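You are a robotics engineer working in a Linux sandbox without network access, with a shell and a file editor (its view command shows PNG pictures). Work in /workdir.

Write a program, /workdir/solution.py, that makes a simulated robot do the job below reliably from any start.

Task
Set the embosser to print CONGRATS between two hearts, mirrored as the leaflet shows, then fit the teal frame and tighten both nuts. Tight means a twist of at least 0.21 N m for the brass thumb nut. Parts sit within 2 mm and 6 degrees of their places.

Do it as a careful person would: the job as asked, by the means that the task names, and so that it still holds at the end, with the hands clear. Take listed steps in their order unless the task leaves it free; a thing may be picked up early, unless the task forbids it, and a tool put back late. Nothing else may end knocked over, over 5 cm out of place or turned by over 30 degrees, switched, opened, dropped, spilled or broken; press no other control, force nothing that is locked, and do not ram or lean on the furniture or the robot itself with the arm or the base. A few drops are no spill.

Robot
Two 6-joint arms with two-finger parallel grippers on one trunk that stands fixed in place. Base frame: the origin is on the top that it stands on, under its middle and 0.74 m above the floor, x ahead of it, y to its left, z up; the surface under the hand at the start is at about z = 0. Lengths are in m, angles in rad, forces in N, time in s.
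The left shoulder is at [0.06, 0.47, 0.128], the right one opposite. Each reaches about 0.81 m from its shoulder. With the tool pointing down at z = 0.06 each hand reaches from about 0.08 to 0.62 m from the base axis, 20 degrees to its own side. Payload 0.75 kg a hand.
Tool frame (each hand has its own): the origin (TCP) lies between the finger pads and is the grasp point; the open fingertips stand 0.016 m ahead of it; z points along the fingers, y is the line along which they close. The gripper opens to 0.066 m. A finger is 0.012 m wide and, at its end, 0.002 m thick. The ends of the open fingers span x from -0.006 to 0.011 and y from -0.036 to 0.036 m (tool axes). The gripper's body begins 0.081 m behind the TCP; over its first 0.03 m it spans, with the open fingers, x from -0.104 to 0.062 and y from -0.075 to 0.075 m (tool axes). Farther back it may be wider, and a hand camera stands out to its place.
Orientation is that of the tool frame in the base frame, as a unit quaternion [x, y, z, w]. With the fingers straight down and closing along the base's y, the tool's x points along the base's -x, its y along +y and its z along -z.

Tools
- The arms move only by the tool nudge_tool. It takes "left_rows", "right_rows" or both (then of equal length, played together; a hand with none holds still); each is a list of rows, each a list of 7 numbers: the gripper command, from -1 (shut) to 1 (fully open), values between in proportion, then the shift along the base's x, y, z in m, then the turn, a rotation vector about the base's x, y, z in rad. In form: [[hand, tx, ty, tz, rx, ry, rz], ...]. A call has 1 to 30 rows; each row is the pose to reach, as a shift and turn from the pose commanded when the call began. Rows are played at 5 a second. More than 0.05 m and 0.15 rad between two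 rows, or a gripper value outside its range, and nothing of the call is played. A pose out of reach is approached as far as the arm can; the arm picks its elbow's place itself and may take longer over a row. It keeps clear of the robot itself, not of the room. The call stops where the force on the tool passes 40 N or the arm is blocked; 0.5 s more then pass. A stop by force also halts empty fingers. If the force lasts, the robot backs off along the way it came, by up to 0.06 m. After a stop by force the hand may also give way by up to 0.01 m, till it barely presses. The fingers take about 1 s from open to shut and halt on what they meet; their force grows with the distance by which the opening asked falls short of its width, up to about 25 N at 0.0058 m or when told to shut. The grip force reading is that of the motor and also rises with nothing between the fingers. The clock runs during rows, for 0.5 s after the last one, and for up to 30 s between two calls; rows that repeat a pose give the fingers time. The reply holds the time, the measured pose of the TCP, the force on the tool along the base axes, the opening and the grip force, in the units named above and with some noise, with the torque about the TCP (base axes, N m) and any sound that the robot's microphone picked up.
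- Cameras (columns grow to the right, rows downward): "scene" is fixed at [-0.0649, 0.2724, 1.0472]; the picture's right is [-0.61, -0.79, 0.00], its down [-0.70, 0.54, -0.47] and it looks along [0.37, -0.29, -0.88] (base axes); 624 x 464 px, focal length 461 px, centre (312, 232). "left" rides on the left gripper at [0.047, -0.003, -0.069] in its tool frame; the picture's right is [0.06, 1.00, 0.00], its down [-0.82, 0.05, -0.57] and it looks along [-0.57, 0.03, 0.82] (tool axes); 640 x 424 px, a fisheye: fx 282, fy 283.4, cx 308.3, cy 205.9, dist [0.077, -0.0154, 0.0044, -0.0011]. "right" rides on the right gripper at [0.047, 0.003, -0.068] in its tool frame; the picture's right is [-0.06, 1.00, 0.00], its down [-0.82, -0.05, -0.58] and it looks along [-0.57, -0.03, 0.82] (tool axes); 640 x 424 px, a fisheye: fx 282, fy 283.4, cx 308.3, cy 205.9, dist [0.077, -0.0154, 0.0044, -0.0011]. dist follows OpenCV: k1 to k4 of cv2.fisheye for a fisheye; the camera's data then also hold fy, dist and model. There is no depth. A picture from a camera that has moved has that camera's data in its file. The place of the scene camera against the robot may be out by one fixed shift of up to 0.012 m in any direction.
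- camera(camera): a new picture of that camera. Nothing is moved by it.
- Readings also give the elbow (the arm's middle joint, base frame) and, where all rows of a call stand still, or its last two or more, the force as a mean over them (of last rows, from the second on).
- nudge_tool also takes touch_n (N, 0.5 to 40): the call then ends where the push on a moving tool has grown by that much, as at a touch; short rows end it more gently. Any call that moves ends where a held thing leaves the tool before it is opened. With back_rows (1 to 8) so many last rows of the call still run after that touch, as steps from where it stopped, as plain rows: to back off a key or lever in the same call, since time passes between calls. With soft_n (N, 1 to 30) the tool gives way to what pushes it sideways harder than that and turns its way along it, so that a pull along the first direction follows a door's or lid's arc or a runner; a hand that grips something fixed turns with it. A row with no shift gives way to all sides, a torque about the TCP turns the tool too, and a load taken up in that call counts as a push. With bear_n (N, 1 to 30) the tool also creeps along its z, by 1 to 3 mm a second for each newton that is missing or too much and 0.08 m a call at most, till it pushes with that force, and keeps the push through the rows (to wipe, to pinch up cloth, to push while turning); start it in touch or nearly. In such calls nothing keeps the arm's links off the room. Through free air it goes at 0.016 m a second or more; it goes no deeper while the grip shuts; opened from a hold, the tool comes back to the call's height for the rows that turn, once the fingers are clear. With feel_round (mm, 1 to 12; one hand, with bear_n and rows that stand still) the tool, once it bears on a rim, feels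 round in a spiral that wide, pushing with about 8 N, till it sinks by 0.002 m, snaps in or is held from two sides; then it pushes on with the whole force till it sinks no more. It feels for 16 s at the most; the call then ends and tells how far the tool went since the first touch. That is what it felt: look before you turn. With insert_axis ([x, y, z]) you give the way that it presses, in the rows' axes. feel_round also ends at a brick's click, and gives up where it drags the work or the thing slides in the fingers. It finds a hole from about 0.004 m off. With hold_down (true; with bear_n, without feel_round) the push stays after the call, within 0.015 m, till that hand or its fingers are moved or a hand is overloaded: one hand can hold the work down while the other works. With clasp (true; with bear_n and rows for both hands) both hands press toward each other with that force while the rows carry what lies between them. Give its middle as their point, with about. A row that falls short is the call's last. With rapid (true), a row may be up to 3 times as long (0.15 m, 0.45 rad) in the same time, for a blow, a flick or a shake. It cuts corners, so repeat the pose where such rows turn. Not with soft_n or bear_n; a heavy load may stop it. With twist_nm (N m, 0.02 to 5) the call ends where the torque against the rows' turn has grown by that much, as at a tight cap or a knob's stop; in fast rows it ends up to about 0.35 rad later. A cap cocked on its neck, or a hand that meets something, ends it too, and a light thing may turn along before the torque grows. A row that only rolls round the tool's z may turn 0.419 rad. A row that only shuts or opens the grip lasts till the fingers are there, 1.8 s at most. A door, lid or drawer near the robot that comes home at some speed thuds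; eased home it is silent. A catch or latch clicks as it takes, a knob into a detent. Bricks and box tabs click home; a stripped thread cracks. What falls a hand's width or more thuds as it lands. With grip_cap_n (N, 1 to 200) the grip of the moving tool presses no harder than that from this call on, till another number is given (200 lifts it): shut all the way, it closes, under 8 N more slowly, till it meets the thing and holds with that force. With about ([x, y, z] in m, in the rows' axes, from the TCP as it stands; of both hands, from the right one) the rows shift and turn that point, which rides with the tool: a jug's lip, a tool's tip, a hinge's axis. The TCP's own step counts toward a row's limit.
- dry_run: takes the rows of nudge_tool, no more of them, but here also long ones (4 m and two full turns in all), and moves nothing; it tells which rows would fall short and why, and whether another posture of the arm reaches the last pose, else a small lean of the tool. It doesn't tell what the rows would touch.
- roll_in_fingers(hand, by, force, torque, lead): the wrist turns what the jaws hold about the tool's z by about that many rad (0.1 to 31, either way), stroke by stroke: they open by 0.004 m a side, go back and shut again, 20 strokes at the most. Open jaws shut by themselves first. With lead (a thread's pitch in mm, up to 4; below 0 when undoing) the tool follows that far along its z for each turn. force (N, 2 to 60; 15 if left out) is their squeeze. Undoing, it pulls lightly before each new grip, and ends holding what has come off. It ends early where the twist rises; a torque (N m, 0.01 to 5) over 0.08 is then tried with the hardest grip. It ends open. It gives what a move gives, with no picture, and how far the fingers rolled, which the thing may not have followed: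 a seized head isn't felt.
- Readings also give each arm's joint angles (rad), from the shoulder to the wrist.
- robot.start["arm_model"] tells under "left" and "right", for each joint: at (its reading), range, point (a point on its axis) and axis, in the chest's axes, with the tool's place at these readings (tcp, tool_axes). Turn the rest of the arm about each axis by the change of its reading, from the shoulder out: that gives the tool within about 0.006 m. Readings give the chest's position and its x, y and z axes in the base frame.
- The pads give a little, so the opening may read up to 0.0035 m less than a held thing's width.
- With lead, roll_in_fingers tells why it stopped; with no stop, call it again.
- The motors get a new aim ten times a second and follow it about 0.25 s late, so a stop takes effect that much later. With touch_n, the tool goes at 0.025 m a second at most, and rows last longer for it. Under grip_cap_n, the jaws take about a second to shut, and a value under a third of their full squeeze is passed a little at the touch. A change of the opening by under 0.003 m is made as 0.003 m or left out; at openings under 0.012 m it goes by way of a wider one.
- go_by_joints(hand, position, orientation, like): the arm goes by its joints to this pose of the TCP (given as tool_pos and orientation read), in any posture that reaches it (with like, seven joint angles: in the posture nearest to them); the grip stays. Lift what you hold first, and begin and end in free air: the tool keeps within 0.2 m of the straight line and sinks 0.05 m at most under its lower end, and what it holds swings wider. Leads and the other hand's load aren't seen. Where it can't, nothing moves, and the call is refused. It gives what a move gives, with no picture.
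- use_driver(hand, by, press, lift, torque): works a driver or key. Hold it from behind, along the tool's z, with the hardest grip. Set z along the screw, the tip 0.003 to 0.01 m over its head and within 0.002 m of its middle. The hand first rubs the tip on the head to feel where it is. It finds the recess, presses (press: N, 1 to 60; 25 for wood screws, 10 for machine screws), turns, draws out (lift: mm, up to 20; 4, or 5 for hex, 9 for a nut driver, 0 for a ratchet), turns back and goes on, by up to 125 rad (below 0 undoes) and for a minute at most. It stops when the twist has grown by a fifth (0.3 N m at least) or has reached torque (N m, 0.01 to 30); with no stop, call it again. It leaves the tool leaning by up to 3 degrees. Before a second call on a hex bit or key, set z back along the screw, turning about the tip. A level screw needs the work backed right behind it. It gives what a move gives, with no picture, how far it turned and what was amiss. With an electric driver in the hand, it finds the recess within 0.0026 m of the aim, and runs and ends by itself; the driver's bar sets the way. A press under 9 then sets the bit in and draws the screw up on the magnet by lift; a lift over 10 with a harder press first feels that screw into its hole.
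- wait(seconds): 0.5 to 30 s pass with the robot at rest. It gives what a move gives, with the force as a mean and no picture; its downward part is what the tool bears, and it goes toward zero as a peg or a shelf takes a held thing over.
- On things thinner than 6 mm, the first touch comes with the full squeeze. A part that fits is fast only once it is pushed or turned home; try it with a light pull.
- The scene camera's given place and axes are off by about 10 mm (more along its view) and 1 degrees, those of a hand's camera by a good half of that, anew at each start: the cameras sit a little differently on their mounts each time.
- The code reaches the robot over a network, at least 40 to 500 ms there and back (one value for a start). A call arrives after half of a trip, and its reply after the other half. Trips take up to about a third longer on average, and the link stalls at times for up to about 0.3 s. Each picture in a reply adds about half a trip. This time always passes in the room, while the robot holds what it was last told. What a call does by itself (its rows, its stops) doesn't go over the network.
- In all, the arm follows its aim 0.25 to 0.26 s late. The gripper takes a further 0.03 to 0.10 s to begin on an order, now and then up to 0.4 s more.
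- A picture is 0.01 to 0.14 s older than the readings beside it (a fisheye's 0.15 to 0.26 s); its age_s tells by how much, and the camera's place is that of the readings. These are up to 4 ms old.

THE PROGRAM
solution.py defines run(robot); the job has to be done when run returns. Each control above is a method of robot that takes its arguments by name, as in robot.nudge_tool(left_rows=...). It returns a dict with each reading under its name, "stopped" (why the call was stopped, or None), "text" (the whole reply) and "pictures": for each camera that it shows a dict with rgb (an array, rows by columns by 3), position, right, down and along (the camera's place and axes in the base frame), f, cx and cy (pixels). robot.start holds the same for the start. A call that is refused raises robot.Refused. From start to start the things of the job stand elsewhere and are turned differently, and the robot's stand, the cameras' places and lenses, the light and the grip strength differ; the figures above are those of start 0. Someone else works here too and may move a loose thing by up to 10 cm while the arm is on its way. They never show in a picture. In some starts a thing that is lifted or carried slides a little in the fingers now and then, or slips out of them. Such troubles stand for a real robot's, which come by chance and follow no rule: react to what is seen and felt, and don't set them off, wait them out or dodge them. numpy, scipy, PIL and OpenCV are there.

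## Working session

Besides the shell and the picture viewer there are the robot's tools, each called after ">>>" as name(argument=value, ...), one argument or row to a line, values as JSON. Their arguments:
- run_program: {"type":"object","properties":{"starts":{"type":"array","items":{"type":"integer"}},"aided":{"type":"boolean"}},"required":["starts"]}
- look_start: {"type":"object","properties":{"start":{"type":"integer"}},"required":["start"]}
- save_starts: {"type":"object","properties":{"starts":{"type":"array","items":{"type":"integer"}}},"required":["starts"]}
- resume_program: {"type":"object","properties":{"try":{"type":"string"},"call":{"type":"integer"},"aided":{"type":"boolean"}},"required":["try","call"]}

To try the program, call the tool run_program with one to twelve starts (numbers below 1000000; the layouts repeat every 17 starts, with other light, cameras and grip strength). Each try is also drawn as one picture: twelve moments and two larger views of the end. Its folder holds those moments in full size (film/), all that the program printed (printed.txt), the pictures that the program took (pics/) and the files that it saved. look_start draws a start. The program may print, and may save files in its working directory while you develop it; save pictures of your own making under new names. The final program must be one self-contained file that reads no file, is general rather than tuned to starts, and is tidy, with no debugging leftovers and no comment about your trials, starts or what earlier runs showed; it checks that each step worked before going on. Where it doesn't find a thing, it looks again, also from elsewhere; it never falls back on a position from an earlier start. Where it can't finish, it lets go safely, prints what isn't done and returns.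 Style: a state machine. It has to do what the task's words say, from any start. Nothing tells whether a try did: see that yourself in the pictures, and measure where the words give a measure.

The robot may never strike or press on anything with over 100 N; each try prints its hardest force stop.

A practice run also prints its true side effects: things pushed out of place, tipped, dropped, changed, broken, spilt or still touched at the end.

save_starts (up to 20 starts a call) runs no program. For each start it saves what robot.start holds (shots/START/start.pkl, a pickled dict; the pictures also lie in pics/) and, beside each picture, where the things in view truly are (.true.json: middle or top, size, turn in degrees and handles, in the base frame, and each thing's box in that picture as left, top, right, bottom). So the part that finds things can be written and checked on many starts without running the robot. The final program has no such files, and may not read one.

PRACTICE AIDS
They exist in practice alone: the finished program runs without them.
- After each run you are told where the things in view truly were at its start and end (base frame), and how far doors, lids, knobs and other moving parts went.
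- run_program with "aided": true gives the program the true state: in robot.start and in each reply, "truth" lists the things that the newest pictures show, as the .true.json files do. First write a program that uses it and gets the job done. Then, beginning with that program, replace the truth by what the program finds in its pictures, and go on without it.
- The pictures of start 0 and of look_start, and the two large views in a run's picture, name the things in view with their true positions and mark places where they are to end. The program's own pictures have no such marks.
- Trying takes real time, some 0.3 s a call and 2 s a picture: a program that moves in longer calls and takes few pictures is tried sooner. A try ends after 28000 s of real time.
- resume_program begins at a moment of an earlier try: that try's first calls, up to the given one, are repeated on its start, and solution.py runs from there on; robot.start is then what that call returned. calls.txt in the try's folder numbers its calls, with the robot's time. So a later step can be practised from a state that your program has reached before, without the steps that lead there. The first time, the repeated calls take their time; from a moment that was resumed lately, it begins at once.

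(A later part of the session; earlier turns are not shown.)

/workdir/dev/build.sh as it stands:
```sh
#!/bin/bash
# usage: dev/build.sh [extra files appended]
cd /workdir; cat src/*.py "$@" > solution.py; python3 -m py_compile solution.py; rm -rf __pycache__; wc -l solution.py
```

View /workdir/dev/b.png

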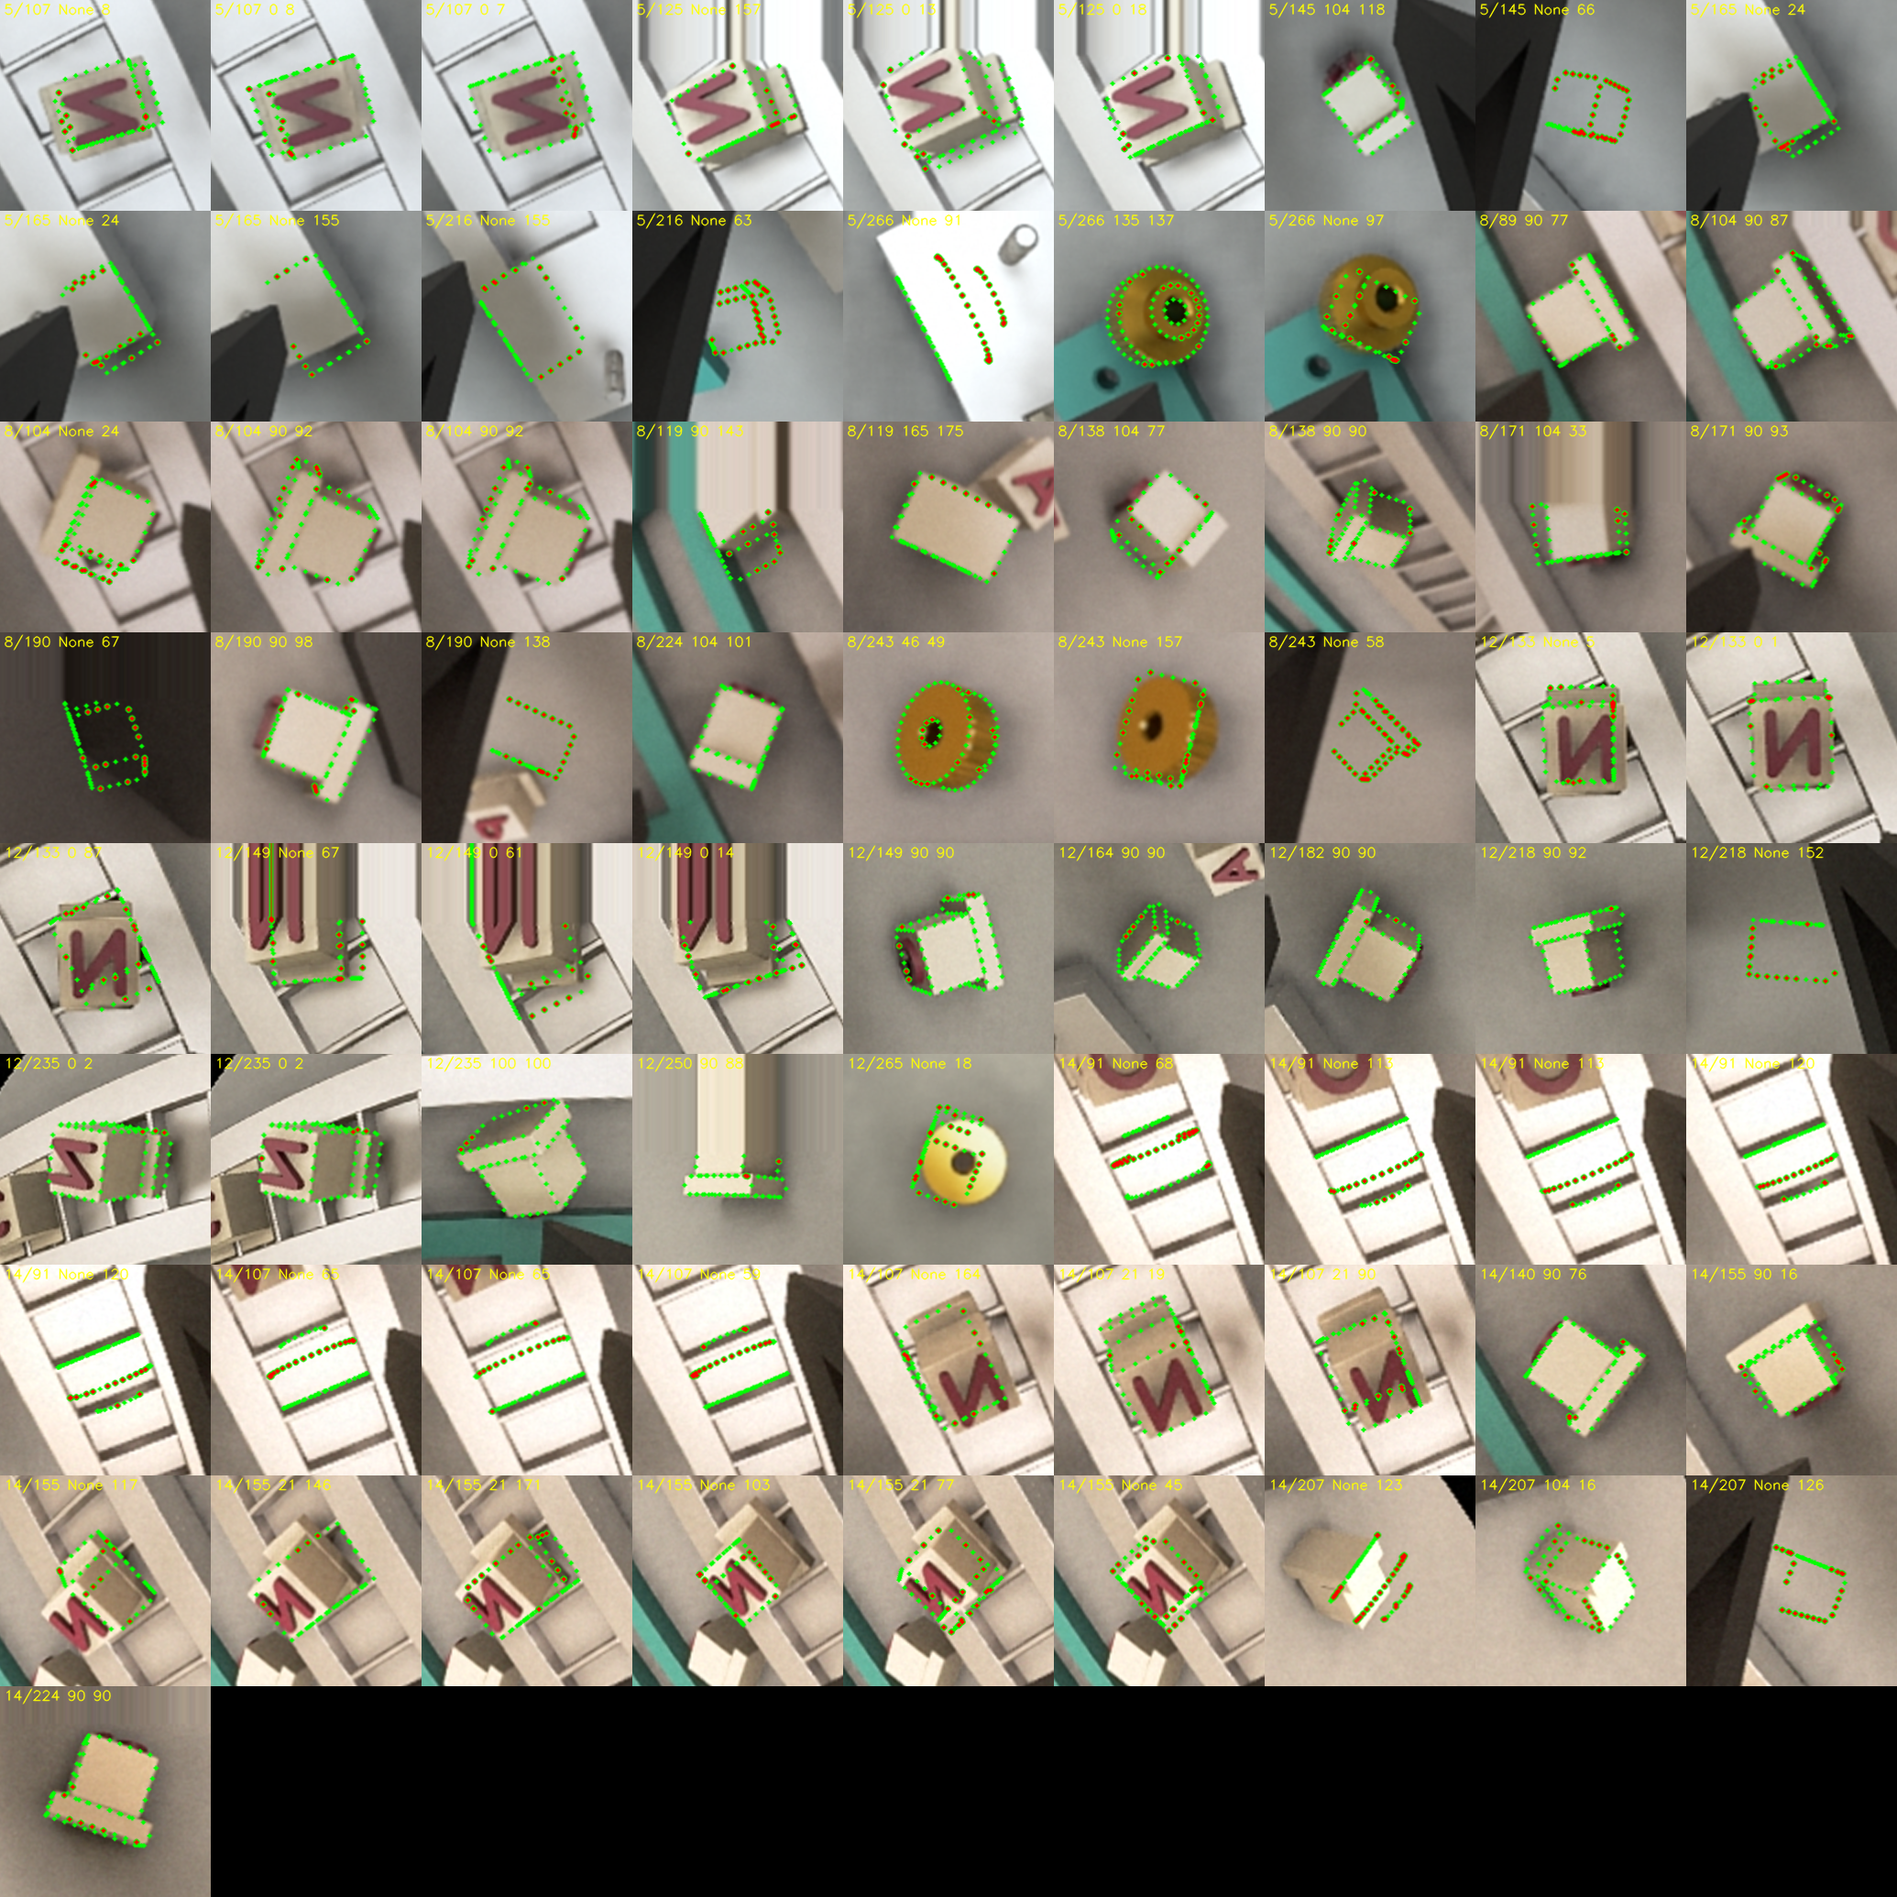

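```bash
cd /workdir; dev/build.sh dev/rec.py; cp -r src dev/src_031
```

```text
2187 solution.py
```

>>> run_program(
  starts=[13,14,15,16,34,36,37,38,40,41,42,44],
  aided=true,
)

```text
start 13: the program ran to its end; ended at 1458 s after 606 calls; force stops 0; side effects: none; picture: runs/031_start13/film.png
truly, at the start (base frame, m): embosser rail middle [0.322, -0.154, 0.021], turned -92.0 degrees; heart tile middle [0.323, 0.053, 0.013], turned -108.0 degrees; letter c tile middle [0.025, -0.094, 0.013], turned 75.0 degrees; letter o tile middle [0.361, -0.503, 0.013], turned 84.0 degrees; letter n tile middle [0.244, 0.07, 0.013], turned -114.0 degrees; letter g tile middle [0.202, -0.225, 0.013], turned 70.0 degrees; letter r tile middle [0.2, -0.447, 0.013], turned -161.0 degrees; letter a tile middle [0.385, -0.439, 0.013], turned -107.0 degrees; letter t tile middle [0.25, -0.216, 0.013], turned 76.0 degrees; letter s tile middle [0.233, -0.073, 0.013], turned 91.0 degrees; heart tile middle [0.161, -0.158, 0.013], turned 40.0 degrees; clamp frame middle [0.393, -0.145, 0.005], turned -90.0 degrees; brass thumb nut middle [0.464, 0.12, 0.009], turned 7.0 degrees; brass thumb nut middle [0.411, -0.361, 0.009], turned 76.0 degrees; letter p tile middle [0.343, -0.35, 0.013], turned -97.0 degrees; spacer sleeve middle [0.379, 0.234, 0.066], turned -90.0 degrees
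truly, at the end (base frame, m): embosser rail middle [0.313, -0.152, 0.021], turned -92.0 degrees; heart tile middle [0.316, -0.058, 0.027], turned -92.0 degrees; letter c tile middle [0.31, -0.226, 0.027], turned -92.0 degrees; letter o tile middle [0.312, -0.204, 0.027], turned 88.0 degrees; letter n tile middle [0.312, -0.183, 0.027], turned 88.0 degrees; letter g tile middle [0.313, -0.162, 0.027], turned -92.0 degrees; letter r tile middle [0.313, -0.142, 0.027], turned -92.0 degrees; letter a tile middle [0.314, -0.12, 0.027], turned -92.0 degrees; letter t tile middle [0.315, -0.099, 0.027], turned -92.0 degrees; letter s tile middle [0.315, -0.079, 0.027], turned 88.0 degrees; heart tile middle [0.31, -0.247, 0.027], turned -92.0 degrees; clamp frame middle [0.313, -0.151, 0.025], turned 88.0 degrees; brass thumb nut middle [0.317, -0.009, 0.039], turned -114.0 degrees; brass thumb nut middle [0.308, -0.295, 0.039], turned -113.0 degrees; letter p tile middle [0.343, -0.35, 0.013], turned -97.0 degrees; paper crimper leaflet middle [0.539, 0.475, 0.133], turned -90.0 degrees
truly, parts that move: pink fudge box inner wall turns from 90 (shut) to 0 (open) degrees: -0 at the start, -0 to -0 on the way, -0 at the end
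the right nut holds a twist of 0.28 N m
the left nut holds a twist of 0.28 N m
the job is done
errors [array([ 3. ,  0.5, -0.2, -6.6, -1.1,  0.3]), array([ 0.9,  1. , -1.4, -3.3,  2.3,  2.1])] clock 1458.0

start 14: the program ran to its end; ended at 1502 s after 589 calls; force stops 0; side effects: none; picture: runs/031_start14/film.png
truly, at the start (base frame, m): embosser rail middle [0.295, -0.153, 0.021], turned -90.0 degrees; heart tile middle [0.161, -0.185, 0.013], turned -8.0 degrees; letter c tile middle [0.229, -0.344, 0.013], turned 136.0 degrees; letter o tile middle [0.217, -0.181, 0.013], turned 24.0 degrees; letter n tile middle [0.187, 0.06, 0.013], turned 120.0 degrees; letter g tile middle [0.424, 0.093, 0.013], turned 23.0 degrees; letter r tile middle [0.189, -0.131, 0.013], turned -25.0 degrees; letter a tile middle [0.22, -0.036, 0.013], turned -98.0 degrees; letter t tile middle [0.161, -0.36, 0.013], turned 125.0 degrees; letter s tile middle [0.146, -0.012, 0.013], turned 141.0 degrees; heart tile middle [0.388, 0.137, 0.013], turned -110.0 degrees; clamp frame middle [0.398, -0.163, 0.005], turned -88.0 degrees; brass thumb nut middle [0.287, 0.092, 0.009], turned 128.0 degrees; brass thumb nut middle [0.395, -0.399, 0.009], turned -142.0 degrees; spacer sleeve middle [0.379, 0.234, 0.066], turned -90.0 degrees; brass bush middle [0.317, 0.234, 0.027], turned -90.0 degrees
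truly, at the end (base frame, m): embosser rail middle [0.292, -0.153, 0.021], turned -90.0 degrees; heart tile middle [0.292, -0.248, 0.027], turned -90.0 degrees; letter c tile middle [0.292, -0.227, 0.027], turned -90.0 degrees; letter o tile middle [0.292, -0.206, 0.027], turned -90.0 degrees; letter n tile middle [0.292, -0.185, 0.027], turned 90.0 degrees; letter g tile middle [0.292, -0.164, 0.027], turned -90.0 degrees; letter r tile middle [0.292, -0.143, 0.027], turned -90.0 degrees; letter a tile middle [0.292, -0.122, 0.027], turned -90.0 degrees; letter t tile middle [0.292, -0.101, 0.027], turned -90.0 degrees; letter s tile middle [0.292, -0.08, 0.027], turned 89.0 degrees; heart tile middle [0.292, -0.059, 0.027], turned -90.0 degrees; clamp frame middle [0.292, -0.153, 0.025], turned -90.0 degrees; brass thumb nut middle [0.292, -0.01, 0.039], turned 124.0 degrees; brass thumb nut middle [0.292, -0.296, 0.039], turned 36.0 degrees; drive roller middle [0.379, 0.296, 0.068], turned -90.0 degrees; bearing plate middle [0.193, 0.475, 0.005], turned -90.0 degrees
truly, parts that move: pink fudge box inner wall turns from 90 (shut) to 0 (open) degrees: -0 at the start, -0 to -0 on the way, -0 at the end
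GRASP: the right arm fell short
APPROACH: the right arm fell short
the right nut holds a twist of 0.28 N m
the left nut holds a twist of 0.28 N m
the job is done
errors [array([-1.3, -0.1, -0.1,  4.3,  0.1, -0.5]), array([ 0.2, -0.4,  0.7, -2. ,  0.7,  2.4])] clock 1501.6

start 15: the program ran to its end; ended at 673 s after 223 calls; force stops 1, the hardest at 43 N; side effects: none; picture: runs/031_start15/film.png
truly, at the start (base frame, m): embosser rail middle [0.301, -0.255, 0.021], turned -85.0 degrees; heart tile middle [0.257, 0.139, 0.013], turned -81.0 degrees; letter c tile middle [0.256, 0.019, 0.013], turned 59.0 degrees; letter o tile middle [0.191, -0.317, 0.013], turned 135.0 degrees; letter n tile middle [0.106, -0.187, 0.013], turned -40.0 degrees; letter g tile middle [0.082, -0.312, 0.013], turned 160.0 degrees; letter r tile middle [0.189, -0.221, 0.013], turned 7.0 degrees; letter a tile middle [0.316, -0.526, 0.013], turned 85.0 degrees; letter t tile middle [0.253, -0.526, 0.013], turned -31.0 degrees; letter s tile middle [0.159, -0.159, 0.013], turned 10.0 degrees; heart tile middle [0.208, -0.074, 0.013], turned 141.0 degrees; clamp frame middle [0.399, -0.279, 0.005], turned -90.0 degrees; brass thumb nut middle [0.346, 0.04, 0.009], turned 71.0 degrees; brass thumb nut middle [0.469, -0.502, 0.009], turned -147.0 degrees; idle roller middle [0.379, 0.554, 0.061], turned -90.0 degrees; paper crimper leaflet middle [0.539, 0.375, 0.133], turned -90.0 degrees
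truly, at the end (base frame, m): embosser rail middle [0.301, -0.256, 0.021], turned -85.0 degrees; heart tile middle [0.257, 0.139, 0.013], turned -81.0 degrees; letter c tile middle [0.308, -0.325, 0.027], turned -89.0 degrees; letter o tile middle [0.191, -0.317, 0.013], turned 135.0 degrees; letter n tile middle [0.106, -0.187, 0.013], turned -40.0 degrees; letter g tile middle [0.082, -0.312, 0.013], turned 160.0 degrees; letter r tile middle [0.189, -0.221, 0.013], turned 7.0 degrees; letter a tile middle [0.316, -0.526, 0.013], turned 85.0 degrees; letter t tile middle [0.253, -0.526, 0.013], turned -31.0 degrees; letter s tile middle [0.159, -0.159, 0.013], turned 10.0 degrees; heart tile middle [0.31, -0.35, 0.027], turned -85.0 degrees; clamp frame middle [0.399, -0.279, 0.005], turned -90.0 degrees; brass thumb nut middle [0.346, 0.04, 0.009], turned 71.0 degrees; brass thumb nut middle [0.469, -0.502, 0.009], turned -147.0 degrees; idle roller middle [0.379, 0.554, 0.061], turned -90.0 degrees; brass bush middle [0.317, 0.554, 0.027], turned -90.0 degrees
truly, parts that move: pink fudge box inner wall turns from 90 (shut) to 0 (open) degrees: -0 at the start, -0 to -0 on the way, -0 at the end; pink fudge box right front ear turns from 90 (shut) to 0 (open) degrees: -0 at the start, -0 to -0 on the way, -0 at the end; pink fudge box left front ear turns from 90 (shut) to 0 (open) degrees: -0 at the start, -0 to -0 on the way, -0 at the end; pink fudge box wall top turns from 90 (shut) to 0 (open) degrees: -0 at the start, -0 to -0 on the way, -0 at the end; pink fudge box front wall turns from 90 (shut) to 0 (open) degrees: -0 at the start, -0 to -0 on the way, -0 at the end
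SEARCH: stopped in row 15 (left hand): the force on the tool passed its limit at 43 N (the readings are from after the stop); the commanded pose is now the measured one
not done: tile 2 (C)
not done: tile 3 (O)
not done: tile 4 (N)
not done: tile 5 (G)
not done: tile 6 (R)
not done: tile 7 (A)
not done: tile 8 (T)
not done: tile 9 (S)
not done: tile 10 (heart)
not done: the frame
not done: the right nut
not done: the left nut
not found: C
errors [array([ 2. ,  0. , -0.1, -3.8, -0.8,  1.8]), array([-2.3, -0.7,  0.4,  4.6,  2.3,  5.1])] clock 673.2

start 16: the program ran to its end; ended at 2412 s after 920 calls; force stops 0; side effects: none; picture: runs/031_start16/film.png
truly, at the start (base frame, m): embosser rail middle [0.403, -0.158, 0.021], turned -89.0 degrees; heart tile middle [0.232, -0.081, 0.013], turned -135.0 degrees; letter c tile middle [0.33, -0.128, 0.013], turned 48.0 degrees; letter o tile middle [0.367, -0.447, 0.013], turned -110.0 degrees; letter n tile middle [0.533, 0.11, 0.013], turned -153.0 degrees; letter g tile middle [0.453, 0.151, 0.013], turned -66.0 degrees; letter r tile middle [0.569, -0.435, 0.013], turned -160.0 degrees; letter a tile middle [0.295, -0.312, 0.013], turned 111.0 degrees; letter t tile middle [0.229, -0.432, 0.013], turned 170.0 degrees; letter s tile middle [0.337, 0.118, 0.013], turned -165.0 degrees; heart tile middle [0.296, -0.184, 0.013], turned 30.0 degrees; clamp frame middle [0.49, -0.159, 0.005], turned -83.0 degrees; brass thumb nut middle [0.427, 0.036, 0.009], turned 89.0 degrees; brass thumb nut middle [0.463, -0.422, 0.009], turned -171.0 degrees; letter e tile middle [0.288, -0.265, 0.013], turned -86.0 degrees; brass bush middle [0.417, 0.234, 0.027], turned -90.0 degrees
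truly, at the end (base frame, m): embosser rail middle [0.388, -0.162, 0.021], turned -86.0 degrees; heart tile middle [0.381, -0.068, 0.027], turned -85.0 degrees; letter c tile middle [0.394, -0.235, 0.027], turned -86.0 degrees; letter o tile middle [0.392, -0.214, 0.027], turned -86.0 degrees; letter n tile middle [0.391, -0.193, 0.027], turned 94.0 degrees; letter g tile middle [0.389, -0.172, 0.027], turned -86.0 degrees; letter r tile middle [0.387, -0.152, 0.027], turned -86.0 degrees; letter a tile middle [0.386, -0.13, 0.027], turned -86.0 degrees; letter t tile middle [0.384, -0.11, 0.027], turned -85.0 degrees; letter s tile middle [0.383, -0.089, 0.027], turned 94.0 degrees; heart tile middle [0.396, -0.256, 0.027], turned -86.0 degrees; clamp frame middle [0.388, -0.161, 0.025], turned -86.0 degrees; brass thumb nut middle [0.378, -0.019, 0.039], turned 66.0 degrees; brass thumb nut middle [0.399, -0.305, 0.039], turned 12.0 degrees; letter e tile middle [0.288, -0.265, 0.013], turned -86.0 degrees; pink fudge box inner wall middle [0.325, -0.654, 0.002], turned to -0.0 degrees (shut 90.0, open 0.0)
truly, parts that move: pink fudge box inner wall turns from 90 (shut) to 0 (open) degrees: -0 at the start, -0 to -0 on the way, -0 at the end; pink fudge box wall top turns from 90 (shut) to 0 (open) degrees: -0 at the start, -0 to -0 on the way, -0 at the end; pink fudge box left front ear turns from 90 (shut) to 0 (open) degrees: -0 at the start, -0 to -0 on the way, -0 at the end; pink fudge box right front ear turns from 90 (shut) to 0 (open) degrees: -0 at the start, -0 to -0 on the way, -0 at the end; pink fudge box right side turns from 90 (shut) to 0 (open) degrees: -0 at the start, -0 to -0 on the way, -0 at the end
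the right nut holds a twist of 0.22 N m
the left nut holds a twist of 0.24 N m
the job is done
errors [array([ 0. , -0. ,  0.2, -3.9,  1.7, -2.1]), array([ 1.3,  0.4, -1.3, -0. , -2.9,  1.4])] clock 2411.7

start 34: the program ran to its end; ended at 618 s after 268 calls; force stops 0; side effects: none; picture: runs/031_start34/film.png
truly, at the start (base frame, m): embosser rail middle [0.312, -0.127, 0.021], turned -89.0 degrees; heart tile middle [0.224, -0.059, 0.013], turned 88.0 degrees; letter c tile middle [0.252, 0.169, 0.013], turned -141.0 degrees; letter o tile middle [0.213, -0.189, 0.013], turned -85.0 degrees; letter n tile middle [0.226, 0.067, 0.013], turned 113.0 degrees; letter g tile middle [0.25, 0.225, 0.013], turned -159.0 degrees; letter r tile middle [0.17, -0.336, 0.013], turned -38.0 degrees; letter a tile middle [0.094, -0.205, 0.013], turned -20.0 degrees; letter t tile middle [0.166, -0.389, 0.013], turned -26.0 degrees; letter s tile middle [0.146, -0.136, 0.013], turned -135.0 degrees; heart tile middle [0.103, 0.011, 0.013], turned -133.0 degrees; clamp frame middle [0.4, -0.142, 0.005], turned -88.0 degrees; brass thumb nut middle [0.292, 0.106, 0.009], turned -1.0 degrees; brass thumb nut middle [0.277, -0.343, 0.009], turned -9.0 degrees; spacer sleeve middle [0.379, 0.234, 0.066], turned -90.0 degrees; letter p tile middle [0.343, -0.35, 0.013], turned -97.0 degrees
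truly, at the end (base frame, m): embosser rail middle [0.312, -0.127, 0.021], turned -89.0 degrees; heart tile middle [0.314, -0.221, 0.027], turned -89.0 degrees; letter c tile middle [0.313, -0.201, 0.027], turned -89.0 degrees; letter o tile middle [0.313, -0.18, 0.027], turned -89.0 degrees; letter n tile middle [0.312, -0.159, 0.027], turned 91.0 degrees; letter g tile middle [0.312, -0.138, 0.027], turned -89.0 degrees; letter r tile middle [0.312, -0.117, 0.027], turned -89.0 degrees; letter a tile middle [0.311, -0.096, 0.027], turned -89.0 degrees; letter t tile middle [0.166, -0.389, 0.013], turned -26.0 degrees; letter s tile middle [0.146, -0.136, 0.013], turned -135.0 degrees; heart tile middle [0.103, 0.011, 0.013], turned -133.0 degrees; clamp frame middle [0.4, -0.142, 0.005], turned -88.0 degrees; brass thumb nut middle [0.292, 0.106, 0.009], turned -1.0 degrees; brass thumb nut middle [0.277, -0.343, 0.009], turned -9.0 degrees; drive roller middle [0.379, 0.296, 0.068], turned -90.0 degrees; letter p tile middle [0.343, -0.35, 0.013], turned -97.0 degrees
truly, parts that move: pink fudge box inner wall turns from 90 (shut) to 0 (open) degrees: -0 at the start, -0 to -0 on the way, -0 at the end
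GRASP: the right arm fell short
APPROACH: the right arm fell short
APPROACH: the right arm fell short
APPROACH: the right arm fell short
APPROACH: the right arm fell short
APPROACH: the right arm fell short
APPROACH: the right arm fell short
APPROACH: the right arm fell short
APPROACH: the right arm fell short
APPROACH: the right arm fell short
APPROACH: the right arm fell short
APPROACH: the right arm fell short
not done: tile 8 (T)
not done: tile 9 (S)
not done: tile 10 (heart)
not done: the frame
not done: the right nut
not done: the left nut
tile 8 (T) could not be fitted
errors [array([ 1.1,  0.1, -0.3, -2.1,  1.2, -2.8]), array([-0.7, -0.4,  0.3,  0.6,  2.7,  0.9])] clock 617.6

start 36: the program ran to its end; ended at 1430 s after 637 calls; force stops 0; side effects: none; picture: runs/031_start36/film.png
truly, at the start (base frame, m): embosser rail middle [0.401, -0.161, 0.021], turned -99.0 degrees; heart tile middle [0.242, 0.044, 0.013], turned 11.0 degrees; letter c tile middle [0.239, -0.204, 0.013], turned 9.0 degrees; letter o tile middle [0.504, -0.404, 0.013], turned -119.0 degrees; letter n tile middle [0.56, 0.083, 0.013], turned -43.0 degrees; letter g tile middle [0.217, -0.058, 0.013], turned 122.0 degrees; letter r tile middle [0.414, -0.444, 0.013], turned -101.0 degrees; letter a tile middle [0.306, -0.225, 0.013], turned -9.0 degrees; letter t tile middle [0.38, -0.38, 0.013], turned -116.0 degrees; letter s tile middle [0.463, 0.087, 0.013], turned 12.0 degrees; heart tile middle [0.331, -0.462, 0.013], turned 114.0 degrees; clamp frame middle [0.493, -0.195, 0.005], turned -90.0 degrees; brass thumb nut middle [0.505, 0.053, 0.009], turned -86.0 degrees; brass thumb nut middle [0.516, -0.475, 0.009], turned 28.0 degrees; spacer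 sleeve middle [0.479, 0.184, 0.066], turned -90.0 degrees; brass bush middle [0.417, 0.184, 0.027], turned -90.0 degrees
truly, at the end (base frame, m): embosser rail middle [0.39, -0.16, 0.021], turned -96.0 degrees; heart tile middle [0.4, -0.066, 0.027], turned -96.0 degrees; letter c tile middle [0.382, -0.233, 0.027], turned -96.0 degrees; letter o tile middle [0.384, -0.212, 0.027], turned -96.0 degrees; letter n tile middle [0.387, -0.191, 0.027], turned 84.0 degrees; letter g tile middle [0.388, -0.17, 0.027], turned -96.0 degrees; letter r tile middle [0.391, -0.15, 0.027], turned -96.0 degrees; letter a tile middle [0.393, -0.129, 0.027], turned -96.0 degrees; letter t tile middle [0.395, -0.108, 0.027], turned -96.0 degrees; letter s tile middle [0.398, -0.087, 0.027], turned -96.0 degrees; heart tile middle [0.38, -0.254, 0.027], turned -96.0 degrees; clamp frame middle [0.39, -0.159, 0.025], turned -96.0 degrees; brass thumb nut middle [0.405, -0.018, 0.039], turned -152.0 degrees; brass thumb nut middle [0.374, -0.302, 0.039], turned -163.0 degrees; letter e tile middle [0.288, -0.315, 0.013], turned -86.0 degrees; letter p tile middle [0.443, -0.4, 0.013], turned -97.0 degrees
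the right nut holds a twist of 0.28 N m
the left nut holds a twist of 0.28 N m
the job is done
errors [array([ 0.4,  0.1, -0.7,  2.1, -2.3, -0.5]), array([-1.4, -0.5,  0.6,  0.3,  1.3, -1.6])] clock 1430.2

start 37: the program ran to its end; ended at 1828 s after 718 calls; force stops 0; side effects: none; picture: runs/031_start37/film.png
truly, at the start (base frame, m): embosser rail middle [0.401, -0.125, 0.021], turned -90.0 degrees; heart tile middle [0.32, -0.114, 0.013], turned 168.0 degrees; letter c tile middle [0.381, -0.322, 0.013], turned -175.0 degrees; letter o tile middle [0.306, -0.169, 0.013], turned 26.0 degrees; letter n tile middle [0.377, 0.1, 0.013], turned 95.0 degrees; letter g tile middle [0.345, 0.147, 0.013], turned -51.0 degrees; letter r tile middle [0.298, -0.39, 0.013], turned -135.0 degrees; letter a tile middle [0.196, -0.346, 0.013], turned 24.0 degrees; letter t tile middle [0.555, -0.428, 0.013], turned -40.0 degrees; letter s tile middle [0.195, 0.007, 0.013], turned -178.0 degrees; heart tile middle [0.213, -0.269, 0.013], turned -89.0 degrees; clamp frame middle [0.5, -0.161, 0.005], turned -93.0 degrees; brass thumb nut middle [0.5, 0.039, 0.009], turned 137.0 degrees; brass thumb nut middle [0.613, -0.379, 0.009], turned 78.0 degrees; letter e tile middle [0.288, -0.265, 0.013], turned -86.0 degrees; brass bush middle [0.417, 0.234, 0.027], turned -90.0 degrees
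truly, at the end (base frame, m): embosser rail middle [0.383, -0.121, 0.021], turned -83.0 degrees; heart tile middle [0.394, -0.215, 0.027], turned -83.0 degrees; letter c tile middle [0.392, -0.194, 0.027], turned -83.0 degrees; letter o tile middle [0.389, -0.173, 0.027], turned -83.0 degrees; letter n tile middle [0.386, -0.152, 0.027], turned -83.0 degrees; letter g tile middle [0.384, -0.132, 0.027], turned -83.0 degrees; letter r tile middle [0.382, -0.111, 0.027], turned -83.0 degrees; letter a tile middle [0.379, -0.09, 0.027], turned -83.0 degrees; letter t tile middle [0.377, -0.069, 0.027], turned -83.0 degrees; letter s tile middle [0.374, -0.048, 0.027], turned -83.0 degrees; heart tile middle [0.372, -0.027, 0.027], turned -83.0 degrees; clamp frame middle [0.383, -0.12, 0.025], turned -83.0 degrees; brass thumb nut middle [0.366, 0.021, 0.039], turned 42.0 degrees; brass thumb nut middle [0.4, -0.263, 0.039], turned -159.0 degrees; brass bush middle [0.417, 0.296, 0.027], turned -90.0 degrees; letter p tile middle [0.443, -0.35, 0.013], turned -97.0 degrees
truly, parts that move: pink fudge box inner wall turns from 90 (shut) to 0 (open) degrees: -0 at the start, -0 to -0 on the way, -0 at the end; pink fudge box wall top turns from 90 (shut) to 0 (open) degrees: -0 at the start, -0 to -0 on the way, -0 at the end; pink fudge box left front ear turns from 90 (shut) to 0 (open) degrees: -0 at the start, -0 to -0 on the way, -0 at the end
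the right nut holds a twist of 0.24 N m
the left nut holds a twist of 0.24 N m
the job is done
errors [array([ 1.8, -0. , -0.1, -3.9, -1.5, -2.9]), array([ 0.4,  0.1, -0.4, -1.3,  0.5, -1.8])] clock 1827.8

start 38: the program ran to its end; ended at 1447 s after 626 calls; force stops 0; side effects: none; picture: runs/031_start38/film.png
truly, at the start (base frame, m): embosser rail middle [0.306, -0.111, 0.021], turned -90.0 degrees; heart tile middle [0.17, -0.013, 0.013], turned -70.0 degrees; letter c tile middle [0.346, -0.506, 0.013], turned -105.0 degrees; letter o tile middle [0.116, -0.335, 0.013], turned 176.0 degrees; letter n tile middle [0.225, -0.216, 0.013], turned -37.0 degrees; letter g tile middle [0.425, 0.165, 0.013], turned 170.0 degrees; letter r tile middle [0.13, -0.266, 0.013], turned -7.0 degrees; letter a tile middle [0.215, -0.166, 0.013], turned 62.0 degrees; letter t tile middle [0.231, -0.328, 0.013], turned 167.0 degrees; letter s tile middle [0.169, -0.069, 0.013], turned -146.0 degrees; heart tile middle [0.306, 0.117, 0.013], turned -130.0 degrees; clamp frame middle [0.393, -0.145, 0.005], turned -90.0 degrees; brass thumb nut middle [0.376, 0.089, 0.009], turned 16.0 degrees; brass thumb nut middle [0.284, -0.369, 0.009], turned 85.0 degrees; paper crimper leaflet middle [0.539, 0.475, 0.133], turned -90.0 degrees; hand wheel middle [0.403, 0.475, 0.014], turned 90.0 degrees
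truly, at the end (base frame, m): embosser rail middle [0.303, -0.108, 0.021], turned -90.0 degrees; heart tile middle [0.304, -0.202, 0.027], turned -90.0 degrees; letter c tile middle [0.304, -0.181, 0.027], turned -90.0 degrees; letter o tile middle [0.303, -0.16, 0.027], turned -90.0 degrees; letter n tile middle [0.303, -0.139, 0.027], turned -90.0 degrees; letter g tile middle [0.303, -0.118, 0.027], turned -90.0 degrees; letter r tile middle [0.303, -0.098, 0.027], turned -90.0 degrees; letter a tile middle [0.303, -0.077, 0.027], turned -90.0 degrees; letter t tile middle [0.303, -0.056, 0.027], turned -90.0 degrees; letter s tile middle [0.303, -0.035, 0.027], turned 90.0 degrees; heart tile middle [0.303, -0.014, 0.027], turned -90.0 degrees; clamp frame middle [0.303, -0.107, 0.025], turned -90.0 degrees; brass thumb nut middle [0.303, 0.035, 0.039], turned -50.0 degrees; brass thumb nut middle [0.304, -0.251, 0.039], turned -100.0 degrees; hand wheel middle [0.403, 0.475, 0.014], turned 90.0 degrees; drive roller middle [0.379, 0.296, 0.068], turned -90.0 degrees
truly, parts that move: pink fudge box inner wall turns from 90 (shut) to 0 (open) degrees: -0 at the start, -0 to -0 on the way, -0 at the end
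GRASP: the right arm fell short
GRASP: the right arm fell short
the right nut holds a twist of 0.28 N m
the left nut holds a twist of 0.28 N m
the job is done
errors [array([ 0.5,  0.1, -0.3, -0.9,  0.1, -1.5]), array([-1.6, -0.5,  0.3,  3.5,  1.1, -1. ])] clock 1446.8

start 40: the program ran to its end; ended at 1297 s after 575 calls; force stops 0; side effects: none; picture: runs/031_start40/film.png
truly, at the start (base frame, m): embosser rail middle [0.411, -0.162, 0.021], turned -91.0 degrees; heart tile middle [0.176, 0.048, 0.013], turned 179.0 degrees; letter c tile middle [0.236, -0.315, 0.013], turned -162.0 degrees; letter o tile middle [0.5, -0.471, 0.013], turned 80.0 degrees; letter n tile middle [0.25, -0.123, 0.013], turned 101.0 degrees; letter g tile middle [0.335, 0.041, 0.013], turned 54.0 degrees; letter r tile middle [0.34, -0.142, 0.013], turned -88.0 degrees; letter a tile middle [0.289, -0.221, 0.013], turned -175.0 degrees; letter t tile middle [0.615, -0.417, 0.013], turned -29.0 degrees; letter s tile middle [0.157, -0.17, 0.013], turned 103.0 degrees; heart tile middle [0.297, -0.098, 0.013], turned -21.0 degrees; clamp frame middle [0.49, -0.124, 0.005], turned -88.0 degrees; brass thumb nut middle [0.388, 0.123, 0.009], turned 123.0 degrees; brass thumb nut middle [0.4, -0.49, 0.009], turned 60.0 degrees; letter p tile middle [0.443, -0.35, 0.013], turned -97.0 degrees; brass bush middle [0.417, 0.234, 0.027], turned -90.0 degrees
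truly, at the end (base frame, m): embosser rail middle [0.391, -0.166, 0.021], turned -84.0 degrees; heart tile middle [0.381, -0.072, 0.027], turned -84.0 degrees; letter c tile middle [0.398, -0.239, 0.027], turned -84.0 degrees; letter o tile middle [0.396, -0.218, 0.027], turned 95.0 degrees; letter n tile middle [0.394, -0.197, 0.027], turned 96.0 degrees; letter g tile middle [0.392, -0.176, 0.027], turned -84.0 degrees; letter r tile middle [0.39, -0.155, 0.027], turned -84.0 degrees; letter a tile middle [0.387, -0.135, 0.027], turned -84.0 degrees; letter t tile middle [0.386, -0.113, 0.027], turned -85.0 degrees; letter s tile middle [0.384, -0.093, 0.027], turned 96.0 degrees; heart tile middle [0.399, -0.26, 0.027], turned -84.0 degrees; clamp frame middle [0.391, -0.165, 0.025], turned -85.0 degrees; brass thumb nut middle [0.377, -0.024, 0.039], turned -24.0 degrees; brass thumb nut middle [0.404, -0.308, 0.039], turned -116.0 degrees; bearing plate middle [0.293, 0.475, 0.005], turned -90.0 degrees; steel thumb nut middle [0.333, 0.335, 0.009], turned 90.0 degrees
truly, parts that move: pink fudge box inner wall turns from 90 (shut) to 0 (open) degrees: -0 at the start, -0 to -0 on the way, -0 at the end; pink fudge box wall top turns from 90 (shut) to 0 (open) degrees: -0 at the start, -0 to -0 on the way, -0 at the end; pink fudge box left front ear turns from 90 (shut) to 0 (open) degrees: -0 at the start, -0 to -0 on the way, -0 at the end
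the right nut holds a twist of 0.28 N m
the left nut holds a twist of 0.28 N m
the job is done
errors [array([-1.6, -0.3, -0.2,  3.3, -0.1, -1.5]), array([ 0.9, -0.4,  0.3, -2. , -2.2, -1.6])] clock 1296.7

start 41: the program ran to its end; ended at 1399 s after 637 calls; force stops 0; side effects: none; picture: runs/031_start41/film.png
truly, at the start (base frame, m): embosser rail middle [0.355, -0.18, 0.021], turned -84.0 degrees; heart tile middle [0.251, -0.18, 0.013], turned -143.0 degrees; letter c tile middle [0.211, -0.428, 0.013], turned -33.0 degrees; letter o tile middle [0.139, -0.213, 0.013], turned -131.0 degrees; letter n tile middle [0.182, 0.054, 0.013], turned 150.0 degrees; letter g tile middle [0.241, -0.006, 0.013], turned -6.0 degrees; letter r tile middle [0.306, -0.438, 0.013], turned 150.0 degrees; letter a tile middle [0.353, -0.456, 0.013], turned -148.0 degrees; letter t tile middle [0.497, -0.486, 0.013], turned -20.0 degrees; letter s tile middle [0.415, 0.1, 0.013], turned -122.0 degrees; heart tile middle [0.145, -0.132, 0.013], turned 14.0 degrees; clamp frame middle [0.443, -0.195, 0.005], turned -90.0 degrees; brass thumb nut middle [0.44, 0.003, 0.009], turned 176.0 degrees; brass thumb nut middle [0.408, -0.485, 0.009], turned 143.0 degrees; brass bush middle [0.367, 0.184, 0.027], turned -90.0 degrees; spacer sleeve middle [0.429, 0.184, 0.066], turned -90.0 degrees
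truly, at the end (base frame, m): embosser rail middle [0.352, -0.182, 0.021], turned -88.0 degrees; heart tile middle [0.356, -0.276, 0.027], turned -88.0 degrees; letter c tile middle [0.356, -0.255, 0.027], turned -88.0 degrees; letter o tile middle [0.355, -0.234, 0.027], turned 92.0 degrees; letter n tile middle [0.354, -0.213, 0.027], turned 92.0 degrees; letter g tile middle [0.353, -0.192, 0.027], turned -88.0 degrees; letter r tile middle [0.352, -0.171, 0.027], turned -88.0 degrees; letter a tile middle [0.351, -0.15, 0.027], turned -88.0 degrees; letter t tile middle [0.35, -0.129, 0.027], turned -88.0 degrees; letter s tile middle [0.349, -0.108, 0.027], turned 93.0 degrees; heart tile middle [0.348, -0.087, 0.027], turned -88.0 degrees; clamp frame middle [0.352, -0.181, 0.025], turned -88.0 degrees; brass thumb nut middle [0.346, -0.039, 0.039], turned 111.0 degrees; brass thumb nut middle [0.359, -0.324, 0.039], turned -41.0 degrees; bearing plate middle [0.243, 0.425, 0.005], turned -90.0 degrees; letter p tile middle [0.393, -0.4, 0.013], turned -97.0 degrees
GRASP: the right arm fell short
GRASP: the right arm fell short
GRASP: the right arm fell short
GRASP: the right arm fell short
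the right nut holds a twist of 0.28 N m
the left nut holds a twist of 0.28 N m
the job is done
errors [array([-0.3,  0.4,  0. ,  0.1,  0. ,  0.5]), array([ 0.1, -0.2, -0.1,  0.5, -0.6, -3.5])] clock 1399.4

start 42: the program ran to its end; ended at 1412 s after 555 calls; force stops 0; side effects: none; picture: runs/031_start42/film.png
truly, at the start (base frame, m): embosser rail middle [0.307, -0.14, 0.021], turned -88.0 degrees; heart tile middle [0.085, -0.124, 0.013], turned -25.0 degrees; letter c tile middle [0.204, -0.154, 0.013], turned 103.0 degrees; letter o tile middle [0.07, -0.281, 0.013], turned -179.0 degrees; letter n tile middle [0.128, -0.136, 0.013], turned 175.0 degrees; letter g tile middle [0.164, 0.099, 0.013], turned 20.0 degrees; letter r tile middle [0.238, -0.262, 0.013], turned -174.0 degrees; letter a tile middle [0.212, -0.112, 0.013], turned 109.0 degrees; letter t tile middle [0.23, -0.445, 0.013], turned 157.0 degrees; letter s tile middle [0.252, 0.063, 0.013], turned 31.0 degrees; heart tile middle [0.145, -0.081, 0.013], turned 58.0 degrees; clamp frame middle [0.394, -0.143, 0.005], turned -92.0 degrees; brass thumb nut middle [0.323, 0.095, 0.009], turned 88.0 degrees; brass thumb nut middle [0.415, -0.403, 0.009], turned 68.0 degrees; paper crimper leaflet middle [0.539, 0.475, 0.133], turned -90.0 degrees; hand wheel middle [0.403, 0.475, 0.014], turned 90.0 degrees
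truly, at the end (base frame, m): embosser rail middle [0.296, -0.131, 0.021], turned -86.0 degrees; heart tile middle [0.29, -0.037, 0.027], turned -86.0 degrees; letter c tile middle [0.301, -0.205, 0.027], turned -86.0 degrees; letter o tile middle [0.299, -0.184, 0.027], turned -86.0 degrees; letter n tile middle [0.298, -0.163, 0.027], turned 94.0 degrees; letter g tile middle [0.297, -0.142, 0.027], turned -86.0 degrees; letter r tile middle [0.295, -0.121, 0.027], turned -86.0 degrees; letter a tile middle [0.294, -0.1, 0.027], turned -86.0 degrees; letter t tile middle [0.293, -0.079, 0.027], turned -86.0 degrees; letter s tile middle [0.291, -0.058, 0.027], turned 94.0 degrees; heart tile middle [0.302, -0.226, 0.027], turned -86.0 degrees; clamp frame middle [0.297, -0.13, 0.025], turned -86.0 degrees; brass thumb nut middle [0.287, 0.011, 0.039], turned -111.0 degrees; brass thumb nut middle [0.305, -0.274, 0.039], turned -112.0 degrees; hand wheel middle [0.403, 0.475, 0.014], turned 90.0 degrees; drive roller middle [0.379, 0.296, 0.068], turned -90.0 degrees
truly, parts that move: pink fudge box inner wall turns from 90 (shut) to 0 (open) degrees: -0 at the start, -0 to -0 on the way, -0 at the end
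the right nut holds a twist of 0.28 N m
the left nut holds a twist of 0.28 N m
the job is done
errors [array([-0.3, -0. , -0.6,  1.1,  1.7,  1.3]), array([ 1.3,  0.6, -0.3, -4.3,  1. ,  1.6])] clock 1412.0

start 44: the program ran to its end; ended at 1406 s after 620 calls; force stops 0; side effects: none; picture: runs/031_start44/film.png
truly, at the start (base frame, m): embosser rail middle [0.358, -0.175, 0.021], turned -87.0 degrees; heart tile middle [0.273, 0.137, 0.013], turned 170.0 degrees; letter c tile middle [0.457, -0.507, 0.013], turned -123.0 degrees; letter o tile middle [0.229, -0.245, 0.013], turned 102.0 degrees; letter n tile middle [0.318, 0.024, 0.013], turned -21.0 degrees; letter g tile middle [0.336, 0.115, 0.013], turned -31.0 degrees; letter r tile middle [0.16, -0.139, 0.013], turned 152.0 degrees; letter a tile middle [0.226, -0.149, 0.013], turned 46.0 degrees; letter t tile middle [0.162, -0.331, 0.013], turned 124.0 degrees; letter s tile middle [0.26, -0.095, 0.013], turned 48.0 degrees; heart tile middle [0.251, -0.504, 0.013], turned -5.0 degrees; clamp frame middle [0.449, -0.186, 0.005], turned -90.0 degrees; brass thumb nut middle [0.403, 0.051, 0.009], turned -123.0 degrees; brass thumb nut middle [0.356, -0.466, 0.009], turned 92.0 degrees; letter p tile middle [0.393, -0.4, 0.013], turned -97.0 degrees; brass bush middle [0.367, 0.184, 0.027], turned -90.0 degrees
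truly, at the end (base frame, m): embosser rail middle [0.35, -0.171, 0.021], turned -87.0 degrees; heart tile middle [0.344, -0.077, 0.027], turned -87.0 degrees; letter c tile middle [0.354, -0.244, 0.027], turned -86.0 degrees; letter o tile middle [0.353, -0.224, 0.027], turned 94.0 degrees; letter n tile middle [0.352, -0.202, 0.027], turned -86.0 degrees; letter g tile middle [0.351, -0.181, 0.027], turned -86.0 degrees; letter r tile middle [0.349, -0.16, 0.027], turned -87.0 degrees; letter a tile middle [0.348, -0.14, 0.027], turned -87.0 degrees; letter t tile middle [0.347, -0.119, 0.027], turned -87.0 degrees; letter s tile middle [0.345, -0.098, 0.027], turned -86.0 degrees; heart tile middle [0.356, -0.265, 0.027], turned -86.0 degrees; clamp frame middle [0.35, -0.17, 0.025], turned -87.0 degrees; brass thumb nut middle [0.342, -0.028, 0.039], turned 119.0 degrees; brass thumb nut middle [0.359, -0.314, 0.039], turned -86.0 degrees; bearing plate middle [0.243, 0.425, 0.005], turned -90.0 degrees; letter p tile middle [0.393, -0.4, 0.013], turned -97.0 degrees
truly, parts that move: pink fudge box inner wall turns from 90 (shut) to 0 (open) degrees: -0 at the start, -0 to -0 on the way, -0 at the end; pink fudge box left front ear turns from 90 (shut) to 0 (open) degrees: -0 at the start, -0 to -0 on the way, -0 at the end
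the right nut holds a twist of 0.28 N m
the left nut holds a twist of 0.28 N m
the job is done
errors [array([-1. , -0.3, -0.1,  3.7, -1.4, -0.4]), array([ 1.2, -0. ,  0.2, -4.3, -1.3,  1.6])] clock 1405.8
```

```bash
cd /workdir; sed -n '/approach tile 2/,$p' runs/031_start15/trace.txt | cut -c1-190 | head -48; grep -n -B3 -A3 STOP runs/031_start15/trace.txt | cut -c1-150
```

```text
61 t=180 approach tile 2 (C) right
   pic 65 right rail:7/55! frame:41/154! parts [C]nNSRGOETAPn♥
65 t=197 grasp tile 2 (C) right
   opening 0.0179
71 t=211 choose tile 2 (C) right
71 t=211 carry tile 2 (C) right
   pic 73 right rail:144/164 frame:75/81 C:59/69 ♥:95/97 parts nNSRG[O][E]TAPn♥ held [1.3 0.  1.  1.8 7.7 2.5]
73 t=218 seat tile 2 (C) right
   pic 75 right rail:148/178 frame:63/72 C:59/70 ♥:90/96 parts nNSRGO[E]TAPn♥ held [  3.9  -0.4   3.1 -20.5 -58.3  25.4]
   pic 77 right rail:155/178 frame:68/70 C:56/70 ♥:91/96 parts nNSRGO[E]TAPn♥ held [  4.1  -0.5   3.4 -23.  -60.4  26.9]
   turn 78 [23.] got [ 0.5 24.2 -0.9 -1.  -2.2  0.4] at [  0.2  -0.9   2.7 -18.   -2.3  -0.8]
78 t=229 release tile 2 (C) right
   turn 79 [10.4] got [ 0.3  2.7 -2.4 -0.4  1.8 -0.4] at [  0.1  -0.6   2.5 -19.7  -3.6   0.1]
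81 t=235 verify tile 2 (C) right
   pic 82 right rail:183/200 frame:70/77 C:44/91! ♥:97/102 parts nNSRG[O][E]TAPn♥
   pic 84 right rail:115/131 frame:100/121 C:55/113! ♥:91/106 parts nNSRGOETA[P]n♥
   pic 86 right rail:93/95 frame:158/177 C:58/118! ♥:98/104 parts nNSRG[O]ETAPn♥
   pic 87 right rail:93/95 frame:152/176 C:58/118! ♥:95/104 parts nNSRG[O]ETAPn♥
   done False [-0.  0. -0.  0.  0.  0.]
87 t=246 choose tile 2 (C) right
87 t=246 search tile 2 (C) right
   pic 89 right rail:226/240 frame:58/70 ♥:98/112 parts nNSRGOE[T][A][P]n♥[C]
89 t=255 choose tile 2 (C) right
   grip right [ 308.4 -321.1   12.6] direct True cost 2.2 open 0.038 q [0.5, -0.01, 2.27, 0.07, 0.9, 1.9] cpu 0.2
89 t=255 approach tile 2 (C) right
   pic 92 right rail:122/122 frame:62/77 ♥:79/84 parts nNSRG[O][E]TA[P]n♥
92 t=263 choose tile 2 (C) right
92 t=263 search tile 2 (C) right
   pic 94 right rail:202/205 frame:89/122 ♥:102/105 parts nNSRGOE[T][A][P]n♥[C]
94 t=269 choose tile 2 (C) right
   grip right [ 308.1 -320.5   13.7] direct True cost 4.8 open 0.038 q [0.52, -0.01, 2.26, 0.07, 0.91, -1.16] cpu 0.3
94 t=269 approach tile 2 (C) right
   pic 97 right rail:196/218 frame:75/80 ♥:93/98 parts nNSRG[O][E]TAPn♥[C]
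97 t=278 grasp tile 2 (C) right
   opening 0.0179
100 t=288 choose tile 2 (C) right
100 t=288 carry tile 2 (C) right
   pic 102 right rail:151/170 frame:76/81 ♥:92/96 C:47/75 parts nNSRG[O][E]TAPn♥ held [ -4.3   0.1  -1.   -5.7 140.5   5.6]
102 t=290 seat tile 2 (C) right
   pic 104 right rail:132/165 frame:74/78 ♥:45/94! C:31/75! parts nNSRG[O][E]TAPn♥ held [ -4.3   0.1  -1.   -5.7 140.5   5.6]
   pic 106 right rail:131/166 frame:65/77 ♥:50/94! C:26/73! parts nNSRG[O]ETAPn♥ held [ -4.3   0.1  -1.   -5.8 140.6   5.7]
   pic 108 right rail:135/165 frame:66/77 ♥:51/94! C:30/74! parts nNSRG[O]ETAPn♥ held [ -4.3   0.1  -1.   -5.8 140.6   5.7]
   pic 110 right rail:132/166 frame:68/77 ♥:50/94! C:31/73! parts nNSRG[O]ETAPn♥ held [ -4.3   0.1  -1.   -5.8 140.7   5.7]
   pic 112 right rail:130/166 frame:72/77 ♥:40/95! C:27/75! parts nNSRG[O]ETAPn♥ held [ -4.3   0.1  -1.   -5.8 140.7   5.7]
   pic 114 right rail:131/166 frame:73/76 ♥:48/95! C:31/74! parts nNSRG[O]ETAPn♥ held [ -4.3   0.1  -1.   -5.8 140.7   5.7]
   pic 116 right rail:134/165 frame:73/76 ♥:53/94! C:31/73! parts nNSRG[O][E]TAPn♥ held [ -4.3   0.1  -1.   -5.8 140.8   5.7]
   pic 118 right rail:135/166 frame:75/76 ♥:50/95! C:30/74! parts nNSRG[O][E]TAPn♥ held [ -4.3   0.1  -1.   -5.8 140.8   5.7]
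   pic 120 right rail:130/166 frame:73/76 ♥:47/94! C:29/75! parts nNSRG[O][E]TAPn♥ held [ -4.3   0.1  -1.   -5.7 140.8   5.6]
172-175 t=488 search tile 2 (C) right
173-175 t=488 choose tile 2 (C) right
174-175 t=488 search tile 2 (C) right
175:   STOP stopped in row 15 (left hand): the force on the tool passed its limit at 43 N (the readings are from
176-177 t=498 recover tile 2 (C) left
177-   pic 179 left  parts nNSRGOETAPn♥[♥]
178-179 t=499 choose tile 2 (C) left
```

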